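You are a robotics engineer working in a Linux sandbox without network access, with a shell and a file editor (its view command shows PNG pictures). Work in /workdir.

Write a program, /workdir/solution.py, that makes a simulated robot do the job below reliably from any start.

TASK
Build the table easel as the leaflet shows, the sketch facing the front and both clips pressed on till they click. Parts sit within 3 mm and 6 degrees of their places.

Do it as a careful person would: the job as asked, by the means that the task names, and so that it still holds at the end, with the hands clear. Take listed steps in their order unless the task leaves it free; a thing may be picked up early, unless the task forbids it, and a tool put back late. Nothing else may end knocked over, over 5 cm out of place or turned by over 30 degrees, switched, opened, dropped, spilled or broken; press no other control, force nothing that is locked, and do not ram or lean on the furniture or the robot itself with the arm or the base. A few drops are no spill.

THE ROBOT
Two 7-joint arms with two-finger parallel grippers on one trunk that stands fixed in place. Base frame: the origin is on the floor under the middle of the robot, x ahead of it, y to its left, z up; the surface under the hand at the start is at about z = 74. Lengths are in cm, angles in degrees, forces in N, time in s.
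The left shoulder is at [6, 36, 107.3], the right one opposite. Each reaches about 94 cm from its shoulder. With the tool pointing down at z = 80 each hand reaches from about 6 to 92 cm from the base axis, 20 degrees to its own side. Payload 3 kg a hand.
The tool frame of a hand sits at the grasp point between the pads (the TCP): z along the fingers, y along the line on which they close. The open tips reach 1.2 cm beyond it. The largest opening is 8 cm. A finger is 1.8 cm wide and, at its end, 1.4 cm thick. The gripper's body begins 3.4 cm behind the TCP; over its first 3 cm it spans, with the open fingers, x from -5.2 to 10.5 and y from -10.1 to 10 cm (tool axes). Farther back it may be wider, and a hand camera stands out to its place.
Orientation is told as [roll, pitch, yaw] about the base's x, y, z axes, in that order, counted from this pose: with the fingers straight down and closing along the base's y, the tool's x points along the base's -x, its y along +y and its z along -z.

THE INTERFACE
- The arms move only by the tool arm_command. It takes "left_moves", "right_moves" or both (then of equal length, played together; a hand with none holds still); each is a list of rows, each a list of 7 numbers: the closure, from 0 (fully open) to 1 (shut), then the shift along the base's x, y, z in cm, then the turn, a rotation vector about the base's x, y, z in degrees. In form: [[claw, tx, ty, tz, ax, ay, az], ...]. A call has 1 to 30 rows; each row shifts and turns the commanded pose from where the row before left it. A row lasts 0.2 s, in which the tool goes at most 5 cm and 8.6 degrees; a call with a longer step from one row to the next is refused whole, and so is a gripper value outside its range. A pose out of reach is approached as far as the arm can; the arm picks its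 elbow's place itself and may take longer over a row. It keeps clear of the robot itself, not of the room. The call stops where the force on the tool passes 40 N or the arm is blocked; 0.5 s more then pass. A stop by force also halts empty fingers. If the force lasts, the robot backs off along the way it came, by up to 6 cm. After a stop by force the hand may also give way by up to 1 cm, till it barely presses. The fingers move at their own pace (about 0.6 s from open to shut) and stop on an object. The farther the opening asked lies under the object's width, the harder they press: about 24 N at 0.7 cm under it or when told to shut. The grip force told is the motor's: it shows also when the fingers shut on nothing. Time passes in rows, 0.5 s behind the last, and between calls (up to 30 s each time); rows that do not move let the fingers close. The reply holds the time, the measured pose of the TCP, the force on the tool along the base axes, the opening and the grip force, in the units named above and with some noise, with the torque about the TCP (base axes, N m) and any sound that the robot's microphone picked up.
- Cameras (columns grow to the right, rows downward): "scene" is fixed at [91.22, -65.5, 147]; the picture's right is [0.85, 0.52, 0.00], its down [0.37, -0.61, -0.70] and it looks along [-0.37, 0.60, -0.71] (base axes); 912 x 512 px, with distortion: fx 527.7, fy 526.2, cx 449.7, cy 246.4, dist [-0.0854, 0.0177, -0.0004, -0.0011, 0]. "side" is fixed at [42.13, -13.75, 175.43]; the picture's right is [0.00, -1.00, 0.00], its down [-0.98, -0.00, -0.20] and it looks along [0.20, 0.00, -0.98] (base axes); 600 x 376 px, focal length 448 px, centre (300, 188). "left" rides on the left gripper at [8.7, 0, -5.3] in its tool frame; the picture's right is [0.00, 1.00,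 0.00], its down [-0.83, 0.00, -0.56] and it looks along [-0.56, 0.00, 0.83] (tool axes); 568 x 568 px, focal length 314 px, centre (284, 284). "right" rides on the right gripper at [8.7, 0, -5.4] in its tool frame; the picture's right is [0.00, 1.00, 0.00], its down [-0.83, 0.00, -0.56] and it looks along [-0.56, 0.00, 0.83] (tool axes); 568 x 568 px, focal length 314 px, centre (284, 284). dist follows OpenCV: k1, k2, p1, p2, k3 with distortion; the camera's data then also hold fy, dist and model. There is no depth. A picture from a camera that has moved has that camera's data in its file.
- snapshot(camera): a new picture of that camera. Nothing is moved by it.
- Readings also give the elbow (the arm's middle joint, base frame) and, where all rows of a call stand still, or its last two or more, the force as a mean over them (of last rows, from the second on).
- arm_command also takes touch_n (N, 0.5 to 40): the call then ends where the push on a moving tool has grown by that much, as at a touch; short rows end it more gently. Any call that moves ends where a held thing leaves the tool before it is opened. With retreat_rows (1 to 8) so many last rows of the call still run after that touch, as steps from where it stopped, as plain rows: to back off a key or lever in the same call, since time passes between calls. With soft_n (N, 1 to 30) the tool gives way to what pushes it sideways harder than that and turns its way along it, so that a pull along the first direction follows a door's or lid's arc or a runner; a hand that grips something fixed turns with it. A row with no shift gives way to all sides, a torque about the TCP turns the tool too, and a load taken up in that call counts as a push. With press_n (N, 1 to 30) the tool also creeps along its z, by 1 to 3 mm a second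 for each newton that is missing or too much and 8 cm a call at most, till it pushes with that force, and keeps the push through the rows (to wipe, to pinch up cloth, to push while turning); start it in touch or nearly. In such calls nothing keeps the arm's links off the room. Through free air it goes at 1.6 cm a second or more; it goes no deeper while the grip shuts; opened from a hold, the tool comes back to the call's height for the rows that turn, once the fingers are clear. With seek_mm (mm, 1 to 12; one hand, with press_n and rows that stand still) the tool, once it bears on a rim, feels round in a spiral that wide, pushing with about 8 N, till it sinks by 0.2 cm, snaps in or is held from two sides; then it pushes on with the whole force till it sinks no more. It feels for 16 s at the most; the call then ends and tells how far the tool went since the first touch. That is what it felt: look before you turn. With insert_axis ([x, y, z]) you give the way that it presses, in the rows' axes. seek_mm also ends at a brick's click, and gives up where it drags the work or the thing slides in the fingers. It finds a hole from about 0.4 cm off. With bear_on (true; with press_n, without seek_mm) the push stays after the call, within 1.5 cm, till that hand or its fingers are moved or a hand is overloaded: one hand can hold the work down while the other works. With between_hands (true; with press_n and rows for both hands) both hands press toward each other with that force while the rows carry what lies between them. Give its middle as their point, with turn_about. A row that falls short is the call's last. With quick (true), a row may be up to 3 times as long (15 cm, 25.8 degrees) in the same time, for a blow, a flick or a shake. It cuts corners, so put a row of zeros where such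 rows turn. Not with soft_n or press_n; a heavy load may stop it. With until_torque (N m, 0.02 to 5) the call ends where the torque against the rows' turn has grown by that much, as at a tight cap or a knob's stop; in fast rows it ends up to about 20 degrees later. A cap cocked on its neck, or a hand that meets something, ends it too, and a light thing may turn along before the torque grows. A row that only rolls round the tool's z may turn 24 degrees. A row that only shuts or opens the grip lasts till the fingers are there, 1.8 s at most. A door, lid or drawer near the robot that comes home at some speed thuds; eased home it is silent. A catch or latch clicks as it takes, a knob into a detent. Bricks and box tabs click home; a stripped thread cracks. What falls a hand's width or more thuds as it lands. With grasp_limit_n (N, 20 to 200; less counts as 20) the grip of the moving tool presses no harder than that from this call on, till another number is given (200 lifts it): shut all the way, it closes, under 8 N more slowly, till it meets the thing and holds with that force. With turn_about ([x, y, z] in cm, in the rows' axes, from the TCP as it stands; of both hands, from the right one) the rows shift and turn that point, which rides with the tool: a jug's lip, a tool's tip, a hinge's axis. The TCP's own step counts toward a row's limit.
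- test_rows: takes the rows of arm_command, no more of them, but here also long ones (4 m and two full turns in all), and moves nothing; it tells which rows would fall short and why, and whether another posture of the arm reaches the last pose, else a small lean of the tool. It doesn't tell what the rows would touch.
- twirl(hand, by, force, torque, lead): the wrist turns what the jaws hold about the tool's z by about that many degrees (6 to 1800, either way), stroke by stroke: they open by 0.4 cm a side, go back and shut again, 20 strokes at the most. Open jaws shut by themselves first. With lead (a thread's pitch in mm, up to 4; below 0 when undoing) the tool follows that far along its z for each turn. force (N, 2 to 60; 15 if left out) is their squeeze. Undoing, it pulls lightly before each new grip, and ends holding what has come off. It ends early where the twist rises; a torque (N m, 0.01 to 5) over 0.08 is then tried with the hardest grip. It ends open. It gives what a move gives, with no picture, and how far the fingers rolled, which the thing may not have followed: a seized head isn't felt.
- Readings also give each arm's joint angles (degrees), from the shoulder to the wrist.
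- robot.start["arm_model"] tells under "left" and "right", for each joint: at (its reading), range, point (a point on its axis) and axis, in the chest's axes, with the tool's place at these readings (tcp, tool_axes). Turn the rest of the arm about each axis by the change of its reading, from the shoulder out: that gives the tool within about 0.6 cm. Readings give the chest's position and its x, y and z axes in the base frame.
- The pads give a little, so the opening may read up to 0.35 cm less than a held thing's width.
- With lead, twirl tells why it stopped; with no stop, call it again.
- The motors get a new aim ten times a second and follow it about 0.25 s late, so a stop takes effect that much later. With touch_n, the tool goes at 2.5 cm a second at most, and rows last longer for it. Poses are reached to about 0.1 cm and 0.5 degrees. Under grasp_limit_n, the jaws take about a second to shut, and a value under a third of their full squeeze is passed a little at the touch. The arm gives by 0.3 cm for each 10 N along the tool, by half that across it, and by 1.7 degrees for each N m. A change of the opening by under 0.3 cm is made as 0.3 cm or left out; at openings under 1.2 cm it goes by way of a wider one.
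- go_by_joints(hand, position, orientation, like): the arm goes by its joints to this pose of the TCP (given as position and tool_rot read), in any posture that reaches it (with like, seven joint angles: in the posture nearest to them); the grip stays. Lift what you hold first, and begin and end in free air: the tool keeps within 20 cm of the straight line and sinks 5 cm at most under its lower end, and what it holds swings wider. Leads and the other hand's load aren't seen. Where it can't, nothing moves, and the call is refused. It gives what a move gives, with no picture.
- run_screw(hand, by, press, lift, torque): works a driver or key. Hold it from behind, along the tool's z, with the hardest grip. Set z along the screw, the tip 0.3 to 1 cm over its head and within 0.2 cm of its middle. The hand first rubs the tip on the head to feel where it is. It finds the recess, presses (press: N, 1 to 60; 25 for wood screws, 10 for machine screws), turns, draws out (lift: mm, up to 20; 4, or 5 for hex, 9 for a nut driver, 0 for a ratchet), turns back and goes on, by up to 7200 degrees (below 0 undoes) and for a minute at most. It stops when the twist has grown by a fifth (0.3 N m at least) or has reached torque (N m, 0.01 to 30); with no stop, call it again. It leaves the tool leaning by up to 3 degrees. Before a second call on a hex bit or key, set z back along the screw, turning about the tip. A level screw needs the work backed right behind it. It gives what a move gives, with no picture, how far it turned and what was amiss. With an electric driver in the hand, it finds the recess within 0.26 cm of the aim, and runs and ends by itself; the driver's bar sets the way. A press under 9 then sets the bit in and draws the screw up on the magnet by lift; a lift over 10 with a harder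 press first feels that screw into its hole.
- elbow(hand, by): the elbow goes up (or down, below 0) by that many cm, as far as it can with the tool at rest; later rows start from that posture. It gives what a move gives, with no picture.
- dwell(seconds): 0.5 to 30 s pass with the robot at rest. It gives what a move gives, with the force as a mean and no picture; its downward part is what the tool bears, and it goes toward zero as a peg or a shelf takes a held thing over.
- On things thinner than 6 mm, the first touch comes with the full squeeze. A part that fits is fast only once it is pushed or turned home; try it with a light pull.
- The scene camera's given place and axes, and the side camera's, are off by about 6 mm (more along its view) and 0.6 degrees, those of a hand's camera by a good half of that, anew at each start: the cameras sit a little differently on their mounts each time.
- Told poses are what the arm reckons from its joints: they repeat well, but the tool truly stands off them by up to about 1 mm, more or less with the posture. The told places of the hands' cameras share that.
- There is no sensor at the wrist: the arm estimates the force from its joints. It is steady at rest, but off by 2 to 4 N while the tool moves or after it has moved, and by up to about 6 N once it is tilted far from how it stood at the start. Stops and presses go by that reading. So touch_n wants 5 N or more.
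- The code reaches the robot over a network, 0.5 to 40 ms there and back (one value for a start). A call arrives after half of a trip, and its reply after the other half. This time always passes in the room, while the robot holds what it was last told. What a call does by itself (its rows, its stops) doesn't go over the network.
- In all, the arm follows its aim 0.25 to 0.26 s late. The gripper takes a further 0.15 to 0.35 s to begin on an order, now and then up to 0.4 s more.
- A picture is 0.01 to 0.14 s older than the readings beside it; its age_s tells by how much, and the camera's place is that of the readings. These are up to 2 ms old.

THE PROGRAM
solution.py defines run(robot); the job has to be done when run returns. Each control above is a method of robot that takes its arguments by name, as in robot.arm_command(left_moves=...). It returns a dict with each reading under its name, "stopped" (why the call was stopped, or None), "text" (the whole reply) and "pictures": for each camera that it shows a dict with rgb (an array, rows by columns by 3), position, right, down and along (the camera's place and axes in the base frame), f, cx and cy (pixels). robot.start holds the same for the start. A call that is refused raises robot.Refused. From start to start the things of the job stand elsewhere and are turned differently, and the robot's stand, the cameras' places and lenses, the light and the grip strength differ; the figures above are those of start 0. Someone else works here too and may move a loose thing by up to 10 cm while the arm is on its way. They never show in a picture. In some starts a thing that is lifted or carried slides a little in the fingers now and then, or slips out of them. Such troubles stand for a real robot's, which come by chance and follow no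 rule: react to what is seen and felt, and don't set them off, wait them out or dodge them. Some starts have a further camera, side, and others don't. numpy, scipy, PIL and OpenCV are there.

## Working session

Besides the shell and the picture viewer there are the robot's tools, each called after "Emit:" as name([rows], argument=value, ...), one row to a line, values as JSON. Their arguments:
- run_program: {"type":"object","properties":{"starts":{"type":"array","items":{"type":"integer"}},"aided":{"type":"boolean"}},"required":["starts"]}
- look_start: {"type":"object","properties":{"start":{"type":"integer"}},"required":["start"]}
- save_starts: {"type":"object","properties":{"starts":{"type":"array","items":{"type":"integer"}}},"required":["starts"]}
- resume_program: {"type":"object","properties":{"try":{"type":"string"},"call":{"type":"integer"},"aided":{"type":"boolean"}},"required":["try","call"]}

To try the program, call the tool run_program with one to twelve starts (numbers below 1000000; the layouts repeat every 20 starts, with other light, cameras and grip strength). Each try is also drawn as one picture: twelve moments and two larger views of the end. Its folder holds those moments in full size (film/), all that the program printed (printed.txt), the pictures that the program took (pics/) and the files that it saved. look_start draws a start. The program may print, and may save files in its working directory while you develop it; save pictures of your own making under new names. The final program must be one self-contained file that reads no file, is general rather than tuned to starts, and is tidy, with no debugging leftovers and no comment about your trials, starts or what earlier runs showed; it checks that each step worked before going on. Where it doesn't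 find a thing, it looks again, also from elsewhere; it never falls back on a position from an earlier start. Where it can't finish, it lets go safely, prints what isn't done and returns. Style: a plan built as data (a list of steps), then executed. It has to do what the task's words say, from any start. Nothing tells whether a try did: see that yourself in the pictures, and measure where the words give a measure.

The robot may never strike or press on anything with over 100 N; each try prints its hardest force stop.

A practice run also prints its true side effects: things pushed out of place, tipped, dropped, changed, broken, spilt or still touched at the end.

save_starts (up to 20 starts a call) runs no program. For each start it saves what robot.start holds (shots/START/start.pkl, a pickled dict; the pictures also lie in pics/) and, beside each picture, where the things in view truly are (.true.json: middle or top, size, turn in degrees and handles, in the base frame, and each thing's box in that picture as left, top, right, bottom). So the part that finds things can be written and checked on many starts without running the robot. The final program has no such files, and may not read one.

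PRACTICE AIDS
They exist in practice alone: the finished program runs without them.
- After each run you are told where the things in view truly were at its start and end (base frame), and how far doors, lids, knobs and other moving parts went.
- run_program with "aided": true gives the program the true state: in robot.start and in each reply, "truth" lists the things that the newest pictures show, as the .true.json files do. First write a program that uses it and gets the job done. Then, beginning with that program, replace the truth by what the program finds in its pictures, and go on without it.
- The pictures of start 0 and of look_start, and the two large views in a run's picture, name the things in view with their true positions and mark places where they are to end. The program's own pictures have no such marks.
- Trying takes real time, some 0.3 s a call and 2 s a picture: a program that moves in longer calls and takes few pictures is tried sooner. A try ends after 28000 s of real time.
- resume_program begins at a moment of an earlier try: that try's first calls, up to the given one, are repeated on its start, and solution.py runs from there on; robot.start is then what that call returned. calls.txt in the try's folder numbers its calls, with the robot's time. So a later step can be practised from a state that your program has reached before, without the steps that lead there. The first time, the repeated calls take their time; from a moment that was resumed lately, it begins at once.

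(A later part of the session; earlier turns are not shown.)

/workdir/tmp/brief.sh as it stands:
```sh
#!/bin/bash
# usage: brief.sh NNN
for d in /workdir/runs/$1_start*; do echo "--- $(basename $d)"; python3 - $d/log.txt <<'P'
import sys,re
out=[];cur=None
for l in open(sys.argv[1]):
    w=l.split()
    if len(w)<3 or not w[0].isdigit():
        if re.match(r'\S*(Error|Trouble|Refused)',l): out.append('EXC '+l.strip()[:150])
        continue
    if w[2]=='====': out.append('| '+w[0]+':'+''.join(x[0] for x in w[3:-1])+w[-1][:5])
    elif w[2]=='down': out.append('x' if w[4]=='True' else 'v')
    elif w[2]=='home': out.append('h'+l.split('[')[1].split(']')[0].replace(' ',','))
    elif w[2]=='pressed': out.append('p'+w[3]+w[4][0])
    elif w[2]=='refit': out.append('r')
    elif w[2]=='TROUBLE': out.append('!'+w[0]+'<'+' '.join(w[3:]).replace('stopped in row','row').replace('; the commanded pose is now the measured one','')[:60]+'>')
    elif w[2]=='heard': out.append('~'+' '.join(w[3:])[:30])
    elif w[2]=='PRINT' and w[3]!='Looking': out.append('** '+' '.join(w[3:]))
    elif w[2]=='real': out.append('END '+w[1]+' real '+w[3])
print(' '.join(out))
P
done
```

Emit:
run_program(starts=[68,69,70,71,72,73,74,75,76,77,78,79], aided=true)

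```text
start 68: the program ran to its end; ended at 716 s after 523 calls; force stops 0; side effects: none; picture: runs/042_start68/film.png
truly, at the start (base frame, cm): easel base middle [65.8, 4.4, 75.0], turned 45.0 degrees; easel side middle [76.4, 34.7, 82.1], turned -90.0 degrees; easel side middle [76.4, 26.7, 82.1], turned -90.0 degrees; cross rail middle [53.7, 33.1, 75.4], turned -66.0 degrees; cross rail middle [61.4, 30.6, 76.2], turned -90.0 degrees; pencil ledge middle [47.5, -9.4, 75.1], turned -87.0 degrees; drawing board middle [81.4, -21.1, 82.2], turned -80.0 degrees; stump cup middle [63.3, -33.1, 77.0], turned 39.0 degrees; board clip middle [73.6, -18.4, 77.9], turned -80.0 degrees; board clip middle [75.0, -26.2, 77.9], turned -80.0 degrees; slotted rack middle [71.4, 30.7, 74.9], turned -90.0 degrees; board holder middle [77.5, -21.8, 76.0], turned -80.0 degrees; brown mailer left inner wall middle [59.6, -46.6, 74.1], turned to 0.0 degrees (shut 90.0, open 0.0); brown mailer left wall top middle [59.6, -49.5, 74.1], turned to 0.0 degrees (shut 90.0, open 0.0); eraser pack middle [77.0, -42.0, 74.9], turned -83.0 degrees; brown mailer left outer wall middle [59.6, -52.5, 74.1], turned to -0.0 degrees (shut 90.0, open 0.0)
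truly, at the end (base frame, cm): easel base middle [65.8, 4.3, 75.0], turned 45.0 degrees; easel side middle [68.4, 6.8, 82.3], turned 45.0 degrees; easel side middle [59.9, -1.7, 82.3], turned 45.0 degrees; cross rail middle [60.8, 5.9, 78.0], turned 45.0 degrees; cross rail middle [62.5, 4.1, 88.4], turned 45.0 degrees; pencil ledge middle [66.9, -0.3, 78.9], turned 45.0 degrees; drawing board middle [64.6, 2.2, 86.8], turned 45.0 degrees; stump cup middle [70.3, 13.0, 77.8], turned -45.0 degrees; board clip middle [66.7, 7.8, 93.5], turned 46.0 degrees; board clip middle [59.0, -0.1, 93.5], turned -135.0 degrees
truly, parts that move: brown mailer left inner wall turns from 90 (shut) to 0 (open) degrees: 0 at the start, 0 to 0 on the way, 0 at the end; brown mailer left wall top turns from 90 (shut) to 0 (open) degrees: 0 at the start, 0 to 0 on the way, 0 at the end; brown mailer left outer wall turns from 90 (shut) to 0 (open) degrees: -0 at the start, -0 to -0 on the way, -0 at the end; brown mailer left front ear turns from 90 (shut) to 0 (open) degrees: -0 at the start, -0 to -0 on the way, -0 at the end; brown mailer front wall turns from 90 (shut) to 0 (open) degrees: 0 at the start, 0 to 0 on the way, 0 at the end; brown mailer left lid wing turns from 90 (shut) to 0 (open) degrees: 0 at the start, 0 to 0 on the way, 0 at the end; brown mailer left back ear turns from 90 (shut) to 0 (open) degrees: 0 at the start, 0 to 0 on the way, 0 at the end
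The easel is built.

start 69: the program ran to its end; ended at 710 s after 520 calls; force stops 0; side effects: none; picture: runs/042_start69/film.png
truly, at the start (base frame, cm): easel base middle [53.2, -5.1, 75.0], turned -39.0 degrees; easel side middle [58.1, 22.9, 82.1], turned -93.0 degrees; easel side middle [57.7, 14.9, 82.1], turned -93.0 degrees; cross rail middle [71.5, 10.4, 75.4], turned -105.0 degrees; cross rail middle [42.9, 19.6, 76.2], turned -93.0 degrees; pencil ledge middle [34.1, 3.0, 75.1], turned -79.0 degrees; drawing board middle [63.5, -35.2, 82.2], turned -124.0 degrees; stump cup middle [34.4, -11.6, 77.0], turned -107.0 degrees; board clip middle [59.8, -27.8, 77.9], turned -124.0 degrees; board clip middle [55.3, -34.5, 77.9], turned -124.0 degrees; slotted rack middle [52.9, 19.2, 74.9], turned -93.0 degrees; board holder middle [60.2, -32.9, 76.0], turned -124.0 degrees; eraser pack middle [62.0, -52.0, 74.9], turned -83.0 degrees; easel leaflet middle [86.5, 2.0, 87.3], turned -93.0 degrees; brown mailer left inner wall middle [44.6, -56.6, 74.1], turned to 0.0 degrees (shut 90.0, open 0.0); brown mailer left wall top middle [44.6, -59.5, 74.1], turned to 0.0 degrees (shut 90.0, open 0.0)
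truly, at the end (base frame, cm): easel base middle [53.2, -5.1, 75.0], turned -39.0 degrees; easel side middle [46.7, 0.2, 82.3], turned -39.0 degrees; easel side middle [56.0, -7.4, 82.3], turned -39.0 degrees; cross rail middle [52.7, -1.8, 88.4], turned 141.0 degrees; cross rail middle [54.3, 0.1, 78.0], turned -39.0 degrees; pencil ledge middle [48.8, -6.6, 78.9], turned -39.0 degrees; drawing board middle [50.9, -4.0, 86.8], turned -39.0 degrees; stump cup middle [62.3, -8.6, 77.8], turned -129.0 degrees; board clip middle [48.2, 1.3, 93.5], turned -40.0 degrees; board clip middle [56.7, -5.6, 93.5], turned -39.0 degrees; slotted rack middle [52.9, 19.2, 74.9], turned -93.0 degrees; board holder middle [60.2, -32.9, 76.0], turned -124.0 degrees
truly, parts that move: brown mailer left inner wall turns from 90 (shut) to 0 (open) degrees: 0 at the start, 0 to 0 on the way, 0 at the end; brown mailer left wall top turns from 90 (shut) to 0 (open) degrees: 0 at the start, 0 to 0 on the way, 0 at the end; brown mailer left front ear turns from 90 (shut) to 0 (open) degrees: -0 at the start, -0 to -0 on the way, -0 at the end; brown mailer left outer wall turns from 90 (shut) to 0 (open) degrees: -0 at the start, -0 to -0 on the way, -0 at the end; brown mailer left back ear turns from 90 (shut) to 0 (open) degrees: 0 at the start, 0 to 0 on the way, 0 at the end; brown mailer front wall turns from 90 (shut) to 0 (open) degrees: 0 at the start, 0 to 0 on the way, 0 at the end; brown mailer left lid wing turns from 90 (shut) to 0 (open) degrees: 0 at the start, 0 to 0 on the way, 0 at the end
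The easel is built.

start 70: the program ran to its end; ended at 656 s after 480 calls; force stops 0; side effects: none; picture: runs/042_start70/film.png
truly, at the start (base frame, cm): easel base middle [49.1, 10.0, 75.0], turned 114.0 degrees; easel side middle [54.2, 38.7, 82.1], turned -90.0 degrees; easel side middle [54.3, 30.7, 82.1], turned -90.0 degrees; cross rail middle [29.2, 22.0, 75.4], turned 71.0 degrees; cross rail middle [39.3, 34.5, 76.2], turned -90.0 degrees; pencil ledge middle [32.5, 2.5, 75.1], turned -92.0 degrees; drawing board middle [47.7, -19.5, 82.2], turned -91.0 degrees; stump cup middle [33.4, -11.1, 77.0], turned 67.0 degrees; board clip middle [40.6, -15.3, 77.9], turned -91.0 degrees; board clip middle [40.4, -23.3, 77.9], turned -91.0 degrees; slotted rack middle [49.3, 34.6, 74.9], turned -90.0 degrees; board holder middle [43.7, -19.4, 76.0], turned -91.0 degrees; easel leaflet middle [75.4, -1.9, 87.3], turned -83.0 degrees; eraser pack middle [57.0, -37.0, 74.9], turned -83.0 degrees; brown mailer left inner wall middle [39.6, -41.6, 74.1], turned to 0.0 degrees (shut 90.0, open 0.0)
truly, at the end (base frame, cm): easel base middle [49.1, 10.0, 75.0], turned 114.0 degrees; easel side middle [47.8, 13.2, 82.3], turned 113.0 degrees; easel side middle [52.6, 2.2, 82.3], turned 114.0 degrees; cross rail middle [45.8, 5.8, 78.0], turned 114.0 degrees; cross rail middle [48.2, 6.8, 88.4], turned 114.0 degrees; pencil ledge middle [53.9, 9.2, 78.9], turned 114.0 degrees; drawing board middle [50.7, 7.9, 86.8], turned 114.0 degrees; stump cup middle [42.7, 17.1, 77.8], turned 114.0 degrees; board clip middle [46.3, 12.0, 93.5], turned -66.0 degrees; board clip middle [50.7, 1.9, 93.5], turned 114.0 degrees; board holder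 middle [43.6, -19.4, 76.0], turned -91.0 degrees; slotted rack middle [49.3, 34.6, 74.9], turned -90.0 degrees; eraser pack middle [57.0, -37.0, 74.9], turned -83.0 degrees; brown mailer left inner wall middle [39.6, -41.6, 74.1], turned to 0.0 degrees (shut 90.0, open 0.0); brown mailer left wall top middle [39.6, -44.5, 74.1], turned to 0.0 degrees (shut 90.0, open 0.0)
truly, parts that move: brown mailer left inner wall turns from 90 (shut) to 0 (open) degrees: 0 at the start, 0 to 0 on the way, 0 at the end; brown mailer left wall top turns from 90 (shut) to 0 (open) degrees: 0 at the start, 0 to 0 on the way, 0 at the end; brown mailer left back ear turns from 90 (shut) to 0 (open) degrees: 0 at the start, 0 to 0 on the way, 0 at the end; brown mailer left lid wing turns from 90 (shut) to 0 (open) degrees: 0 at the start, 0 to 0 on the way, 0 at the end; brown mailer front wall turns from 90 (shut) to 0 (open) degrees: 0 at the start, 0 to 0 on the way, 0 at the end; brown mailer left outer wall turns from 90 (shut) to 0 (open) degrees: -0 at the start, -0 to -0 on the way, -0 at the end; brown mailer left front ear turns from 90 (shut) to 0 (open) degrees: -0 at the start, -0 to -0 on the way, -0 at the end; brown mailer back wall turns from 90 (shut) to 0 (open) degrees: -0 at the start, -0 to -0 on the way, -0 at the end
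The easel is built.

start 71: the program ran to its end; ended at 764 s after 584 calls; force stops 0; side effects: none; picture: runs/042_start71/film.png
truly, at the start (base frame, cm): easel base middle [55.3, -3.9, 75.0], turned -99.0 degrees; easel side middle [72.5, 33.5, 82.1], turned -90.0 degrees; easel side middle [72.5, 25.5, 82.1], turned -90.0 degrees; cross rail middle [49.8, 22.1, 75.4], turned 94.0 degrees; cross rail middle [57.5, 29.5, 76.2], turned -90.0 degrees; pencil ledge middle [81.2, 7.0, 75.1], turned -53.0 degrees; drawing board middle [78.5, -13.7, 82.2], turned -78.0 degrees; stump cup middle [56.5, -27.7, 77.0], turned -168.0 degrees; board clip middle [70.6, -11.3, 77.9], turned -78.0 degrees; board clip middle [72.3, -19.1, 77.9], turned -78.0 degrees; board holder middle [74.6, -14.5, 76.0], turned -78.0 degrees; slotted rack middle [67.5, 29.5, 74.9], turned -90.0 degrees; eraser pack middle [77.0, -42.0, 74.9], turned -83.0 degrees; brown mailer left inner wall middle [59.6, -46.6, 74.1], turned to 0.0 degrees (shut 90.0, open 0.0); brown mailer left wall top middle [59.6, -49.5, 74.1], turned to 0.0 degrees (shut 90.0, open 0.0)
truly, at the end (base frame, cm): easel base middle [55.3, -3.9, 75.0], turned -99.0 degrees; easel side middle [56.6, 4.5, 82.3], turned -99.0 degrees; easel side middle [54.7, -7.4, 82.3], turned -99.0 degrees; cross rail middle [60.4, -2.2, 78.0], turned -99.0 degrees; cross rail middle [57.8, -1.8, 88.4], turned -99.0 degrees; pencil ledge middle [51.7, -0.8, 78.9], turned -99.0 degrees; drawing board middle [55.1, -1.3, 86.8], turned -99.0 degrees; stump cup middle [56.8, -13.5, 77.8], turned 81.0 degrees; board clip middle [58.3, 3.7, 93.5], turned 81.0 degrees; board clip middle [56.6, -7.1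, 93.5], turned -99.0 degrees
truly, parts that move: brown mailer left inner wall turns from 90 (shut) to 0 (open) degrees: 0 at the start, 0 to 0 on the way, 0 at the end; brown mailer left wall top turns from 90 (shut) to 0 (open) degrees: 0 at the start, 0 to 0 on the way, 0 at the end; brown mailer left outer wall turns from 90 (shut) to 0 (open) degrees: -0 at the start, -0 to -0 on the way, -0 at the end; brown mailer left front ear turns from 90 (shut) to 0 (open) degrees: -0 at the start, -0 to -0 on the way, -0 at the end; brown mailer front wall turns from 90 (shut) to 0 (open) degrees: 0 at the start, 0 to 0 on the way, 0 at the end; brown mailer left back ear turns from 90 (shut) to 0 (open) degrees: 0 at the start, 0 to 0 on the way, 0 at the end; brown mailer left lid wing turns from 90 (shut) to 0 (open) degrees: 0 at the start, 0 to 0 on the way, 0 at the end
The easel is built.

start 72: the program ran to its end; ended at 737 s after 535 calls; force stops 0; side effects: none; picture: runs/042_start72/film.png
truly, at the start (base frame, cm): easel base middle [54.6, 3.5, 75.0], turned -92.0 degrees; easel side middle [66.7, 35.0, 82.1], turned -87.0 degrees; easel side middle [67.0, 27.0, 82.1], turned -87.0 degrees; cross rail middle [56.9, 30.6, 76.2], turned -87.0 degrees; cross rail middle [40.8, 10.6, 75.4], turned -111.0 degrees; pencil ledge middle [47.0, -16.2, 75.1], turned -27.0 degrees; drawing board middle [71.2, -25.5, 82.2], turned -110.0 degrees; stump cup middle [72.4, 5.6, 77.0], turned -140.0 degrees; board clip middle [65.8, -19.3, 77.9], turned -110.0 degrees; board clip middle [63.1, -26.8, 77.9], turned -110.0 degrees; board holder middle [67.5, -24.1, 76.0], turned -110.0 degrees; slotted rack middle [61.9, 30.8, 74.9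], turned -87.0 degrees; eraser pack middle [67.0, -42.0, 74.9], turned -83.0 degrees; brown mailer left inner wall middle [49.6, -46.6, 74.1], turned to 0.0 degrees (shut 90.0, open 0.0); brown mailer left wall top middle [49.6, -49.5, 74.1], turned to 0.0 degrees (shut 90.0, open 0.0); brown mailer left back ear middle [58.0, -52.9, 74.1], turned to 0.0 degrees (shut 90.0, open 0.0)
truly, at the end (base frame, cm): easel base middle [54.6, 3.5, 75.0], turned -91.0 degrees; easel side middle [54.8, 12.0, 82.3], turned -91.0 degrees; easel side middle [54.5, 0.0, 82.3], turned -92.0 degrees; cross rail middle [56.8, 6.0, 88.4], turned -92.0 degrees; cross rail middle [59.4, 5.8, 78.0], turned -92.0 degrees; pencil ledge middle [50.6, 6.1, 78.9], turned -92.0 degrees; drawing board middle [54.0, 6.1, 86.8], turned -92.0 degrees; stump cup middle [57.4, -5.8, 77.8], turned 178.0 degrees; board clip middle [56.6, 11.5, 93.5], turned -92.0 degrees; board clip middle [56.3, 0.5, 93.5], turned -92.0 degrees; slotted rack middle [61.9, 30.8, 74.9], turned -87.0 degrees; brown mailer left inner wall middle [49.6, -46.6, 74.1], turned to 0.0 degrees (shut 90.0, open 0.0)
truly, parts that move: brown mailer left inner wall turns from 90 (shut) to 0 (open) degrees: 0 at the start, 0 to 0 on the way, 0 at the end; brown mailer left wall top turns from 90 (shut) to 0 (open) degrees: 0 at the start, 0 to 0 on the way, 0 at the end; brown mailer left back ear turns from 90 (shut) to 0 (open) degrees: 0 at the start, 0 to 0 on the way, 0 at the end; brown mailer left front ear turns from 90 (shut) to 0 (open) degrees: -0 at the start, -0 to -0 on the way, -0 at the end; brown mailer front wall turns from 90 (shut) to 0 (open) degrees: 0 at the start, 0 to 0 on the way, 0 at the end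; brown mailer left outer wall turns from 90 (shut) to 0 (open) degrees: -0 at the start, -0 to -0 on the way, -0 at the end; brown mailer left lid wing turns from 90 (shut) to 0 (open) degrees: 0 at the start, 0 to 0 on the way, 0 at the end
The easel is built.

start 73: the program ran to its end; ended at 791 s after 558 calls; force stops 0; side effects: none; picture: runs/042_start73/film.png
truly, at the start (base frame, cm): easel base middle [52.0, -8.5, 75.0], turned 78.0 degrees; easel side middle [59.1, 19.8, 82.1], turned -88.0 degrees; easel side middle [59.4, 11.8, 82.1], turned -88.0 degrees; cross rail middle [49.3, 15.5, 76.2], turned -88.0 degrees; cross rail middle [35.7, 16.6, 75.4], turned 114.0 degrees; pencil ledge middle [36.7, -17.5, 75.1], turned -95.0 degrees; drawing board middle [59.6, -35.2, 82.2], turned -57.0 degrees; stump cup middle [40.5, -41.2, 77.0], turned 50.0 degrees; board clip middle [51.4, -35.8, 77.9], turned -57.0 degrees; board clip middle [55.8, -42.5, 77.9], turned -57.0 degrees; slotted rack middle [54.3, 15.7, 74.9], turned -88.0 degrees; board holder middle [56.3, -37.4, 76.0], turned -57.0 degrees; brown mailer left inner wall middle [44.6, -61.6, 74.1], turned to 0.0 degrees (shut 90.0, open 0.0); eraser pack middle [62.0, -57.0, 74.9], turned -83.0 degrees; brown mailer left wall top middle [44.6, -64.5, 74.1], turned to 0.0 degrees (shut 90.0, open 0.0); easel leaflet middle [80.9, -20.0, 87.3], turned -98.0 degrees
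truly, at the end (base frame, cm): easel base middle [52.1, -8.5, 75.0], turned 78.0 degrees; easel side middle [52.8, -5.1, 82.3], turned 78.0 degrees; easel side middle [50.3, -16.9, 82.3], turned 78.0 degrees; cross rail middle [46.9, -10.0, 78.0], turned -102.0 degrees; cross rail middle [49.4, -10.5, 88.4], turned 78.0 degrees; pencil ledge middle [55.5, -11.8, 78.9], turned 78.0 degrees; drawing board middle [52.2, -11.1, 86.8], turned 78.0 degrees; stump cup middle [51.1, 1.1, 77.8], turned -12.0 degrees; board clip middle [48.7, -16.0, 93.5], turned 78.0 degrees; board clip middle [51.0, -5.2, 93.5], turned 78.0 degrees; board holder middle [56.4, -37.3, 76.0], turned -57.0 degrees; slotted rack middle [54.3, 15.7, 74.9], turned -88.0 degrees
truly, parts that move: brown mailer left inner wall turns from 90 (shut) to 0 (open) degrees: 0 at the start, 0 to 0 on the way, 0 at the end; brown mailer left wall top turns from 90 (shut) to 0 (open) degrees: 0 at the start, 0 to 0 on the way, 0 at the end; brown mailer left outer wall turns from 90 (shut) to 0 (open) degrees: -0 at the start, -0 to -0 on the way, -0 at the end; brown mailer left front ear turns from 90 (shut) to 0 (open) degrees: -0 at the start, -0 to -0 on the way, -0 at the end; brown mailer left back ear turns from 90 (shut) to 0 (open) degrees: 0 at the start, 0 to 0 on the way, 0 at the end; brown mailer left lid wing turns from 90 (shut) to 0 (open) degrees: 0 at the start, 0 to 0 on the way, 0 at the end; brown mailer back wall turns from 90 (shut) to 0 (open) degrees: -0 at the start, -0 to -0 on the way, -0 at the end
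The easel is built.

start 74: the program ran to its end; ended at 633 s after 498 calls; force stops 0; side effects: none; picture: runs/042_start74/film.png
truly, at the start (base frame, cm): easel base middle [54.8, -4.8, 75.0], turned 26.0 degrees; easel side middle [55.9, 24.0, 82.1], turned -88.0 degrees; easel side middle [56.1, 16.0, 82.1], turned -88.0 degrees; cross rail middle [46.0, 19.7, 76.2], turned -88.0 degrees; cross rail middle [41.0, 19.6, 76.2], turned -88.0 degrees; pencil ledge middle [35.4, -4.0, 75.1], turned -98.0 degrees; drawing board middle [58.5, -31.2, 82.2], turned -89.0 degrees; stump cup middle [37.2, -34.7, 77.0], turned -8.0 degrees; board clip middle [51.2, -27.2, 77.9], turned -89.0 degrees; board clip middle [51.3, -35.2, 77.9], turned -89.0 degrees; board holder middle [54.5, -31.2, 76.0], turned -89.0 degrees; slotted rack middle [51.0, 19.9, 74.9], turned -88.0 degrees; eraser pack middle [62.0, -52.0, 74.9], turned -83.0 degrees; easel leaflet middle [83.1, -9.1, 87.3], turned -86.0 degrees; brown mailer left inner wall middle [44.6, -56.6, 74.1], turned to 0.0 degrees (shut 90.0, open 0.0); brown mailer left wall top middle [44.6, -59.5, 74.1], turned to 0.0 degrees (shut 90.0, open 0.0)
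truly, at the end (base frame, cm): easel base middle [54.8, -4.8, 75.0], turned 26.0 degrees; easel side middle [57.9, -3.3, 82.3], turned 26.0 degrees; easel side middle [47.2, -8.6, 82.3], turned 26.0 degrees; cross rail middle [50.5, -1.7, 78.0], turned -154.0 degrees; cross rail middle [51.7, -4.0, 88.4], turned 27.0 degrees; pencil ledge middle [54.3, -9.5, 78.9], turned 26.0 degrees; drawing board middle [52.8, -6.5, 86.8], turned 26.0 degrees; stump cup middle [61.7, 2.0, 77.8], turned 26.0 degrees; board clip middle [56.6, -1.9, 93.5], turned 27.0 degrees; board clip middle [46.8, -6.8, 93.5], turned -153.0 degrees; slotted rack middle [51.0, 19.9, 74.9], turned -88.0 degrees; board holder middle [54.4, -31.2, 76.0], turned -89.0 degrees
truly, parts that move: brown mailer left inner wall turns from 90 (shut) to 0 (open) degrees: 0 at the start, 0 to 0 on the way, 0 at the end; brown mailer left wall top turns from 90 (shut) to 0 (open) degrees: 0 at the start, 0 to 0 on the way, 0 at the end; brown mailer left front ear turns from 90 (shut) to 0 (open) degrees: -0 at the start, -0 to -0 on the way, -0 at the end; brown mailer left outer wall turns from 90 (shut) to 0 (open) degrees: -0 at the start, -0 to -0 on the way, -0 at the end; brown mailer left back ear turns from 90 (shut) to 0 (open) degrees: 0 at the start, 0 to 0 on the way, 0 at the end; brown mailer front wall turns from 90 (shut) to 0 (open) degrees: 0 at the start, 0 to 0 on the way, 0 at the end
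The easel is built.

start 75: the program ran to its end; ended at 660 s after 475 calls; force stops 0; side effects: none; picture: runs/042_start75/film.png
truly, at the start (base frame, cm): easel base middle [61.8, 3.4, 75.0], turned 96.0 degrees; easel side middle [68.9, 30.2, 82.1], turned -90.0 degrees; easel side middle [69.0, 22.2, 82.1], turned -90.0 degrees; cross rail middle [44.7, 27.1, 75.4], turned 54.0 degrees; cross rail middle [45.6, 7.6, 75.4], turned 61.0 degrees; pencil ledge middle [48.9, -19.6, 75.1], turned -167.0 degrees; drawing board middle [71.6, -29.1, 82.2], turned -85.0 degrees; stump cup middle [79.0, -14.8, 77.0], turned 41.0 degrees; board clip middle [64.1, -25.7, 77.9], turned -85.0 degrees; board clip middle [64.8, -33.7, 77.9], turned -85.0 degrees; board holder middle [67.6, -29.4, 76.0], turned -85.0 degrees; eraser pack middle [72.0, -47.0, 74.9], turned -83.0 degrees; brown mailer left inner wall middle [54.6, -51.6, 74.1], turned to 0.0 degrees (shut 90.0, open 0.0); brown mailer left wall top middle [54.6, -54.5, 74.1], turned to 0.0 degrees (shut 90.0, open 0.0); slotted rack middle [63.9, 26.2, 74.9], turned -90.0 degrees; brown mailer left back ear middle [63.0, -57.9, 74.1], turned to 0.0 degrees (shut 90.0, open 0.0)
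truly, at the end (base frame, cm): easel base middle [61.8, 3.4, 75.0], turned 96.0 degrees; easel side middle [61.5, 6.8, 82.3], turned 96.0 degrees; easel side middle [62.8, -5.1, 82.3], turned 96.0 degrees; cross rail middle [59.9, 0.7, 88.4], turned -84.0 degrees; cross rail middle [57.4, 0.4, 78.0], turned -84.0 degrees; pencil ledge middle [66.1, 1.3, 78.9], turned 96.0 degrees; drawing board middle [62.7, 1.0, 86.8], turned 96.0 degrees; stump cup middle [57.8, 12.1, 77.8], turned 6.0 degrees; board clip middle [59.7, 6.2, 93.5], turned -83.0 degrees; board clip middle [60.9, -4.8, 93.5], turned 96.0 degrees; slotted rack middle [63.9, 26.2, 74.9], turned -90.0 degrees
truly, parts that move: brown mailer left inner wall turns from 90 (shut) to 0 (open) degrees: 0 at the start, 0 to 0 on the way, 0 at the end; brown mailer left wall top turns from 90 (shut) to 0 (open) degrees: 0 at the start, 0 to 0 on the way, 0 at the end; brown mailer left back ear turns from 90 (shut) to 0 (open) degrees: 0 at the start, 0 to 0 on the way, 0 at the end; brown mailer left outer wall turns from 90 (shut) to 0 (open) degrees: -0 at the start, -0 to -0 on the way, -0 at the end; brown mailer left front ear turns from 90 (shut) to 0 (open) degrees: -0 at the start, -0 to -0 on the way, -0 at the end; brown mailer front wall turns from 90 (shut) to 0 (open) degrees: 0 at the start, 0 to 0 on the way, 0 at the end; brown mailer left lid wing turns from 90 (shut) to 0 (open) degrees: 0 at the start, 0 to 0 on the way, 0 at the end
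The easel is built.

start 76: the program ran to its end; ended at 1068 s after 622 calls; force stops 0; side effects: none; picture: runs/042_start76/film.png
truly, at the start (base frame, cm): easel base middle [56.5, 10.1, 75.0], turned -50.0 degrees; easel side middle [57.5, 38.5, 82.1], turned -90.0 degrees; easel side middle [57.5, 30.5, 82.1], turned -90.0 degrees; cross rail middle [59.7, 43.8, 75.4], turned -178.0 degrees; cross rail middle [35.8, 32.1, 75.4], turned 76.0 degrees; pencil ledge middle [34.9, 9.9, 75.1], turned -82.0 degrees; drawing board middle [65.5, -19.1, 82.2], turned -89.0 degrees; stump cup middle [49.9, -9.0, 77.0], turned -46.0 degrees; board clip middle [58.2, -15.2, 77.9], turned -89.0 degrees; board clip middle [58.4, -23.2, 77.9], turned -89.0 degrees; slotted rack middle [52.5, 34.5, 74.9], turned -90.0 degrees; board holder middle [61.5, -19.2, 76.0], turned -89.0 degrees; easel leaflet middle [86.0, 3.2, 87.3], turned -94.0 degrees; eraser pack middle [62.0, -37.0, 74.9], turned -83.0 degrees; brown mailer left inner wall middle [44.6, -41.6, 74.1], turned to 0.0 degrees (shut 90.0, open 0.0)
truly, at the end (base frame, cm): easel base middle [56.5, 10.1, 75.0], turned -50.0 degrees; easel side middle [51.0, 16.5, 82.3], turned -50.0 degrees; easel side middle [58.8, 7.4, 82.3], turned -50.0 degrees; cross rail middle [56.6, 13.4, 88.4], turned -49.0 degrees; cross rail middle [58.6, 15.1, 78.0], turned 131.0 degrees; pencil ledge middle [51.9, 9.4, 78.9], turned -50.0 degrees; drawing board middle [66.2, -21.0, 83.1], turned -89.0 degrees; stump cup middle [49.9, -9.0, 77.0], turned -46.0 degrees; board clip middle [58.2, -15.2, 77.9], turned -89.0 degrees; board clip middle [58.3, -23.2, 77.9], turned -89.0 degrees; slotted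 rack middle [52.5, 34.5, 74.9], turned -90.0 degrees; brown mailer left inner wall middle [44.6, -41.6, 74.1], turned to 0.0 degrees (shut 90.0, open 0.0); board holder middle [61.5, -19.2, 76.0], turned -89.0 degrees; brown mailer left wall top middle [44.6, -44.5, 74.1], turned to 0.0 degrees (shut 90.0, open 0.0); eraser pack middle [62.0, -37.0, 74.9], turned -83.0 degrees; brown mailer left outer wall middle [44.6, -47.5, 74.1], turned to -0.0 degrees (shut 90.0, open 0.0)
truly, parts that move: brown mailer left inner wall turns from 90 (shut) to 0 (open) degrees: 0 at the start, 0 to 0 on the way, 0 at the end; brown mailer left wall top turns from 90 (shut) to 0 (open) degrees: 0 at the start, 0 to 0 on the way, 0 at the end; brown mailer left outer wall turns from 90 (shut) to 0 (open) degrees: -0 at the start, -0 to -0 on the way, -0 at the end; brown mailer left lid wing turns from 90 (shut) to 0 (open) degrees: 0 at the start, 0 to 0 on the way, 0 at the end; brown mailer left back ear turns from 90 (shut) to 0 (open) degrees: 0 at the start, 0 to 0 on the way, 0 at the end; brown mailer front wall turns from 90 (shut) to 0 (open) degrees: 0 at the start, 0 to 0 on the way, 0 at the end; brown mailer left front ear turns from 90 (shut) to 0 (open) degrees: -0 at the start, -0 to -0 on the way, -0 at the end; brown mailer right front ear turns from 90 (shut) to 0 (open) degrees: -0 at the start, -0 to -0 on the way, -0 at the end
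Not done: board, left clip, right clip, cup.

start 77: the program ran to its end; ended at 642 s after 499 calls; force stops 0; side effects: none; picture: runs/042_start77/film.png
truly, at the start (base frame, cm): easel base middle [63.1, 0.3, 75.0], turned -87.0 degrees; easel side middle [68.9, 29.2, 82.1], turned -89.0 degrees; easel side middle [69.1, 21.2, 82.1], turned -89.0 degrees; cross rail middle [45.7, 22.6, 75.4], turned -99.0 degrees; cross rail middle [54.0, 24.8, 76.2], turned -89.0 degrees; pencil ledge middle [41.5, -1.2, 75.1], turned 96.0 degrees; drawing board middle [66.2, -26.7, 82.2], turned -86.0 degrees; stump cup middle [48.6, -0.9, 77.0], turned -173.0 degrees; board clip middle [58.7, -23.2, 77.9], turned -86.0 degrees; board clip middle [59.3, -31.2, 77.9], turned -86.0 degrees; board holder middle [62.2, -26.9, 76.0], turned -86.0 degrees; slotted rack middle [64.0, 25.0, 74.9], turned -89.0 degrees; easel leaflet middle [89.9, 13.3, 87.3], turned -89.0 degrees; brown mailer left inner wall middle [54.6, -51.6, 74.1], turned to 0.0 degrees (shut 90.0, open 0.0)
truly, at the end (base frame, cm): easel base middle [63.1, 0.3, 75.0], turned -87.0 degrees; easel side middle [62.5, 8.7, 82.3], turned -87.0 degrees; easel side middle [63.2, -3.2, 82.3], turned -87.0 degrees; cross rail middle [67.7, 3.0, 78.0], turned -87.0 degrees; cross rail middle [65.1, 2.9, 88.4], turned -87.0 degrees; pencil ledge middle [58.9, 2.5, 78.9], turned -87.0 degrees; drawing board middle [62.3, 2.7, 86.8], turned -87.0 degrees; stump cup middle [66.6, -8.7, 77.8], turned -176.0 degrees; board clip middle [64.4, 8.3, 93.5], turned -87.0 degrees; board clip middle [65.0, -2.6, 93.5], turned -87.0 degrees; board holder middle [62.3, -26.9, 76.0], turned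 -86.0 degrees; slotted rack middle [64.0, 25.0, 74.9], turned -89.0 degrees
truly, parts that move: brown mailer left inner wall turns from 90 (shut) to 0 (open) degrees: 0 at the start, 0 to 0 on the way, 0 at the end; brown mailer left front ear turns from 90 (shut) to 0 (open) degrees: -0 at the start, -0 to -0 on the way, -0 at the end; brown mailer front wall turns from 90 (shut) to 0 (open) degrees: 0 at the start, 0 to 0 on the way, 0 at the end; brown mailer left outer wall turns from 90 (shut) to 0 (open) degrees: -0 at the start, -0 to -0 on the way, -0 at the end; brown mailer left wall top turns from 90 (shut) to 0 (open) degrees: 0 at the start, 0 to 0 on the way, 0 at the end; brown mailer left back ear turns from 90 (shut) to 0 (open) degrees: 0 at the start, 0 to 0 on the way, 0 at the end
The easel is built.

start 78: the program ran to its end; ended at 589 s after 459 calls; force stops 0; side effects: none; picture: runs/042_start78/film.png
truly, at the start (base frame, cm): easel base middle [59.2, 1.6, 75.0], turned -177.0 degrees; easel side middle [65.9, 28.3, 82.1], turned -84.0 degrees; easel side middle [66.7, 20.4, 82.1], turned -84.0 degrees; cross rail middle [56.4, 23.3, 76.2], turned -84.0 degrees; cross rail middle [42.0, 22.1, 75.4], turned 113.0 degrees; pencil ledge middle [40.7, -1.9, 75.1], turned -100.0 degrees; drawing board middle [69.2, -19.9, 82.2], turned -93.0 degrees; stump cup middle [40.1, -29.5, 77.0], turned -37.0 degrees; board clip middle [62.3, -15.5, 77.9], turned -93.0 degrees; board clip middle [61.8, -23.5, 77.9], turned -93.0 degrees; slotted rack middle [61.3, 23.8, 74.9], turned -84.0 degrees; board holder middle [65.2, -19.7, 76.0], turned -93.0 degrees; eraser pack middle [67.0, -47.0, 74.9], turned -83.0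 degrees; brown mailer left inner wall middle [49.6, -51.6, 74.1], turned to 0.0 degrees (shut 90.0, open 0.0); brown mailer left wall top middle [49.6, -54.5, 74.1], turned to 0.0 degrees (shut 90.0, open 0.0); brown mailer left back ear middle [58.0, -57.9, 74.1], turned to 0.0 degrees (shut 90.0, open 0.0)
truly, at the end (base frame, cm): easel base middle [59.2, 1.7, 75.0], turned -177.0 degrees; easel side middle [67.7, 2.2, 82.3], turned -177.0 degrees; easel side middle [55.7, 1.5, 82.3], turned -177.0 degrees; cross rail middle [61.8, -0.3, 88.4], turned -177.0 degrees; cross rail middle [62.0, -2.9, 78.0], turned -177.0 degrees; pencil ledge middle [61.4, 5.8, 78.9], turned -177.0 degrees; drawing board middle [61.7, 2.5, 86.8], turned -177.0 degrees; stump cup middle [50.1, -1.8, 77.8], turned -176.0 degrees; board clip middle [67.4, 0.3, 93.5], turned -177.0 degrees; board clip middle [56.4, -0.3, 93.5], turned -177.0 degrees; slotted rack middle [61.3, 23.8, 74.9], turned -84.0 degrees; board holder middle [65.3, -19.7, 76.0], turned -93.0 degrees
truly, parts that move: brown mailer left inner wall turns from 90 (shut) to 0 (open) degrees: 0 at the start, 0 to 0 on the way, 0 at the end; brown mailer left wall top turns from 90 (shut) to 0 (open) degrees: 0 at the start, 0 to 0 on the way, 0 at the end; brown mailer left back ear turns from 90 (shut) to 0 (open) degrees: 0 at the start, 0 to 0 on the way, 0 at the end; brown mailer left front ear turns from 90 (shut) to 0 (open) degrees: -0 at the start, -0 to -0 on the way, -0 at the end; brown mailer left outer wall turns from 90 (shut) to 0 (open) degrees: -0 at the start, -0 to -0 on the way, -0 at the end; brown mailer front wall turns from 90 (shut) to 0 (open) degrees: 0 at the start, 0 to 0 on the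 way, 0 at the end; brown mailer left lid wing turns from 90 (shut) to 0 (open) degrees: 0 at the start, 0 to 0 on the way, 0 at the end
The easel is built.

start 79: the program ran to its end; ended at 743 s after 598 calls; force stops 0; side effects: none; picture: runs/042_start79/film.png
truly, at the start (base frame, cm): easel base middle [46.7, -0.7, 75.0], turned -91.0 degrees; easel side middle [54.7, 27.2, 82.1], turned -91.0 degrees; easel side middle [54.5, 19.2, 82.1], turned -91.0 degrees; cross rail middle [44.6, 23.3, 76.2], turned -91.0 degrees; cross rail middle [33.2, 8.9, 75.4], turned -74.0 degrees; pencil ledge middle [36.0, -17.6, 75.1], turned -9.0 degrees; drawing board middle [60.1, -31.1, 82.2], turned -107.0 degrees; stump cup middle [29.5, -5.3, 77.0], turned -163.0 degrees; board clip middle [54.4, -25.1, 77.9], turned -107.0 degrees; board clip middle [52.0, -32.8, 77.9], turned -107.0 degrees; slotted rack middle [49.6, 23.2, 74.9], turned -91.0 degrees; board holder middle [56.3, -29.9, 76.0], turned -107.0 degrees; eraser pack middle [57.0, -47.0, 74.9], turned -83.0 degrees; easel leaflet middle [78.5, 2.8, 87.3], turned -87.0 degrees; brown mailer left inner wall middle [39.6, -51.6, 74.1], turned to 0.0 degrees (shut 90.0, open 0.0); brown mailer left wall top middle [39.6, -54.5, 74.1], turned to 0.0 degrees (shut 90.0, open 0.0)
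truly, at the end (base frame, cm): easel base middle [46.7, -0.7, 75.0], turned -91.0 degrees; easel side middle [46.8, 7.8, 82.3], turned -91.0 degrees; easel side middle [46.6, -4.3, 82.3], turned -91.0 degrees; cross rail middle [49.0, 1.7, 88.4], turned -91.0 degrees; cross rail middle [51.5, 1.7, 78.0], turned -91.0 degrees; pencil ledge middle [42.7, 1.8, 78.9], turned -91.0 degrees; drawing board middle [46.1, 1.8, 86.8], turned -91.0 degrees; stump cup middle [49.6, -10.0, 77.8], turned 179.0 degrees; board clip middle [48.6, 7.2, 93.5], turned -91.0 degrees; board clip middle [48.5, -3.8, 93.5], turned -91.0 degrees; slotted rack middle [49.6, 23.2, 74.9], turned -91.0 degrees; board holder middle [56.2, -29.9, 76.0], turned -107.0 degrees
truly, parts that move: brown mailer left inner wall turns from 90 (shut) to 0 (open) degrees: 0 at the start, 0 to 0 on the way, 0 at the end; brown mailer left wall top turns from 90 (shut) to 0 (open) degrees: 0 at the start, 0 to 0 on the way, 0 at the end; brown mailer left back ear turns from 90 (shut) to 0 (open) degrees: 0 at the start, 0 to 0 on the way, 0 at the end; brown mailer left outer wall turns from 90 (shut) to 0 (open) degrees: -0 at the start, -0 to -0 on the way, -0 at the end; brown mailer left front ear turns from 90 (shut) to 0 (open) degrees: -0 at the start, -0 to -0 on the way, -0 at the end; brown mailer left lid wing turns from 90 (shut) to 0 (open) degrees: 0 at the start, 0 to 0 on the way, 0 at the end
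The easel is built.
```

```bash
cd /workdir; tmp/brief.sh 042 | sed 's/ h[-0-9.,]*//g; s/~snap //g'; grep -h TRUE runs/042*/log.txt
```

```text
--- 042_start68
| 20:lside v | 62:rside v | 100:lrail v x v v v | 162:trail v v v v | 218:ledge !223<the part is not where it was> | 258:ledge v v | 303:board r r v r | 342:rclip v v p18T | 396:lclip v x v p18T r | 458:cup r v ** The easel is built. END 716s real 1290.79
--- 042_start69
| 20:rside v | 59:lside !73<row 7 (leftand): theeld thing left the tool> | 106:lside | 135:lside v | 161:lrail v v v v v | 223:trail r v v v v v | 285:ledge r v v | 330:board v r | 368:lclip r v v p18T | 413:rclip v v p18T | 458:cup v r ** The easel is built. END 710s real 1297.04
--- 042_start70
| 20:lside v | 60:rside v | 100:lrail v v v v | 155:trail v v x v v | 218:ledge r | 240:ledge v v | 282:board v | 322:rclip v v p18T | 367:lclip v v p18T | 418:cup v ** The easel is built. END 656s real 1278
--- 042_start71
| 20:rside r v | 59:lside v | 97:lrail r r v v v v r v v v !174<the part does not go in> | 181:lrail | 192:lrail v x v v v | 252:trail v v v v x v v v v | 334:ledge r r v v v | 386:board r v r | 424:lclip v v p18T | 469:rclip v v p18T | 520:cup v ** The easel is built. END 764s real 1407.68
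--- 042_start72
| 20:rside v | 59:lside v | 97:lrail v v v v | 153:trail !167<row 4 (leftand): theeld thing left the tool> | 200:trail r | 228:trail v v v v | 272:ledge r v v | 316:board r r v | 354:lclip v v p18T | 402:rclip v v p18T | 450:cup r | 471:cup v ** The easel is built. END 737s real 1312.04
--- 042_start73
| 20:lside v | 59:rside v | 97:lrail r v v v v v | 159:trail v v v v | 214:ledge v r v v | 264:board r v | 303:rclip ~thud !318<row 10 (rightand): theeld thing left the tool> | 351:rclip v v p18T | 403:lclip | 416:lclip r r | 436:lclip v x v p18T | 495:cup v ** The easel is built. END 791s real 1413.41
--- 042_start74
| 20:lside v | 59:rside v | 99:lrail v v v v | 155:trail v v v v x x v | 228:ledge v v | 272:board v | 310:rclip v v p18T | 364:lclip v x x x v p18T | 435:cup v ** The easel is built. END 633s real 1219.52
--- 042_start75
| 20:lside v | 59:rside v | 97:lrail v v v v v | 157:trail v v v v v | 223:ledge v v v | 273:board r v | 311:rclip v r v p18T | 356:lclip r v v p18T r | 411:cup r v ** The easel is built. END 660s real 1281.19
--- 042_start76
| 20:rside v | 59:lside v | 97:lrail v v v v | 153:trail r v v v v r v | 215:ledge v v | 259:board !273<row 4 (rightand): theeld thing left the tool> | 354:board !354<the board is not to be seen> | 420:board !420<the board is not to be seen> | 486:board !486<the board is not to be seen> | 552:board !552<the board is not to be seen> ** Not done: board, left clip, right clip, cup. END 1068s real 1661.42
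--- 042_start77
| 20:rside v | 59:lside r v | 97:lrail v v v v v v | 163:trail v v v v | 218:ledge v v | 263:board v | 301:lclip r v v p18T | 349:rclip v v p18T | 400:cup !405<the part is not where it was> | 437:cup v ** The easel is built. END 642s real 1223.75
--- 042_start78
| 20:rside v | 58:lside v | 96:lrail v v v v | 153:trail v v v v | 209:ledge v v | 253:board r v | 292:lclip v v p18T | 340:rclip v v p18T r r r | 397:cup v ** The easel is built. END 590s real 1167.65
--- 042_start79
| 20:rside v | 59:lside v | 97:lrail v v v v | 153:trail v v v v v v v v v v v x x v x v x v x v !298<the part does not go in> | 305:trail v v v v | 353:ledge v v | 398:board v | 436:lclip v v p18T | 482:rclip v v p18T r | 536:cup v ** The easel is built. END 743s real 1434.07
523 716s TRUE les [0.07 -0.09 -0.02] ris [0.09 -0.09 0.01] lor [0.09 -0.14 0] tor [-0.01 -0.04 0] lel [0.01 -0.09 -0.06] bob [0.14 -0.19 -0.05] lec [0.04 -0.12 -0.06] ric [0.07 0.02 -0.03] cuc [0.13 -0.04 0.03]
520 710s TRUE les [0.12 -0.01 0.01] ris [0.13 -0.01 0] lor [0.06 -0.08 0] tor [0.04 0.04 0] lel [0.05 0 -0.05] bob [0.03 -0.13 -0.04] lec [0.09 0.01 -0.04] ric [0.04 0.05 -0.04] cuc [0.06 0.05 -0.01]
480 656s TRUE les [-0.04 -0.09 0.01] ris [-0.04 -0.11 0] lor [-0.02 -0.1 0.01] tor [-0.06 -0.11 0.01] lel [-0.16 -0.13 -0.05] bob [-0.05 -0.17 -0.04] lec [-0.04 -0.02 -0.03] ric [-0.03 -0.05 -0.04] cuc [-0.12 0 0]
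584 764s TRUE les [0 -0.05 0] ris [0.05 0 0] lor [-0.01 -0.03 -0.02] tor [0.02 -0.03 -0.01] lel [0.02 -0.09 -0.04] bob [-0.04 -0.11 -0.04] lec [0.01 0 -0.05] ric [-0.06 0.08 -0.05] cuc [0.03 0.05 -0.01]
535 737s TRUE les [0 -0.05 0] ris [0 0 0] lor [0.07 -0.07 0] tor [-0.06 -0.08 0] lel [0.02 -0.12 -0.05] bob [-0.08 -0.21 -0.04] lec [-0.05 -0.02 -0.04] ric [-0.04 -0.01 -0.04] cuc [0.02 0.06 0]
558 791s TRUE les [-0.08 0 0.02] ris [-0.01 0.02 -0.01] lor [-0.05 -0.03 0.01] tor [0.01 0.01 0.01] lel [-0.01 -0.07 -0.05] bob [0 -0.18 -0.04] lec [-0.01 -0.05 -0.03] ric [0.03 -0.04 -0.05] cuc [-0.01 -0.02 -0.01]
498 633s TRUE les [0.01 -0.1 0] ris [-0.05 -0.07 0] lor [0.01 -0.14 0.03] tor [0.08 -0.19 0.01] lel [-0.02 -0.07 -0.07] bob [-0.04 -0.24 -0.04] lec [-0.05 -0.15 -0.03] ric [-0.09 -0.09 -0.03] cuc [0 0.03 0.01]
475 660s TRUE les [-0.07 -0.09 -0.01] ris [-0.1 -0.08 0] lor [-0.01 -0.11 0] tor [0 -0.04 0] lel [-0.06 -0.1 -0.06] bob [0 -0.18 -0.05] lec [-0.08 -0.03 -0.05] ric [-0.02 -0.03 -0.03] cuc [-0.12 0.03 0.02]
622 1068s TRUE les [0.08 -0.06 0.02] ris [0.06 0.03 -0.01] lor [0.04 0.04 0] tor [0.07 0.03 0] lel [0.08 -0.01 -0.04] bob [32.54 -12.17 -3.78] lec [28.43 -16.8 -15.66] ric [17.43 -16.8 -15.66] cuc [1.14 -20.36 -0.8]
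499 642s TRUE les [0.07 -0.07 -0.01] ris [-0.01 -0.05 0.01] lor [0.06 -0.03 -0.03] tor [-0.01 0.03 -0.02] lel [0.06 -0.09 -0.03] bob [0.04 -0.11 -0.04] lec [0.05 0.09 -0.07] ric [-0.03 0.06 -0.05] cuc [-0.02 0 0]
459 590s TRUE les [-0.02 -0.01 0] ris [0 0.01 0] lor [-0.04 -0.04 -0.01] tor [0.01 -0.04 0] lel [0.07 -0.01 -0.05] bob [-0.05 -0.17 -0.04] lec [-0.12 0.1 -0.05] ric [-0.1 0.07 -0.04] cuc [0.08 -0.02 0]
598 743s TRUE les [0.01 -0.01 0.01] ris [0.11 -0.04 0] lor [0.04 -0.03 0] tor [0.09 0.08 0] lel [0.06 -0.08 -0.04] bob [0.02 -0.15 -0.04] lec [0.1 0.03 -0.03] ric [0.1 0.08 -0.05] cuc [0.06 0.04 -0.01]
```

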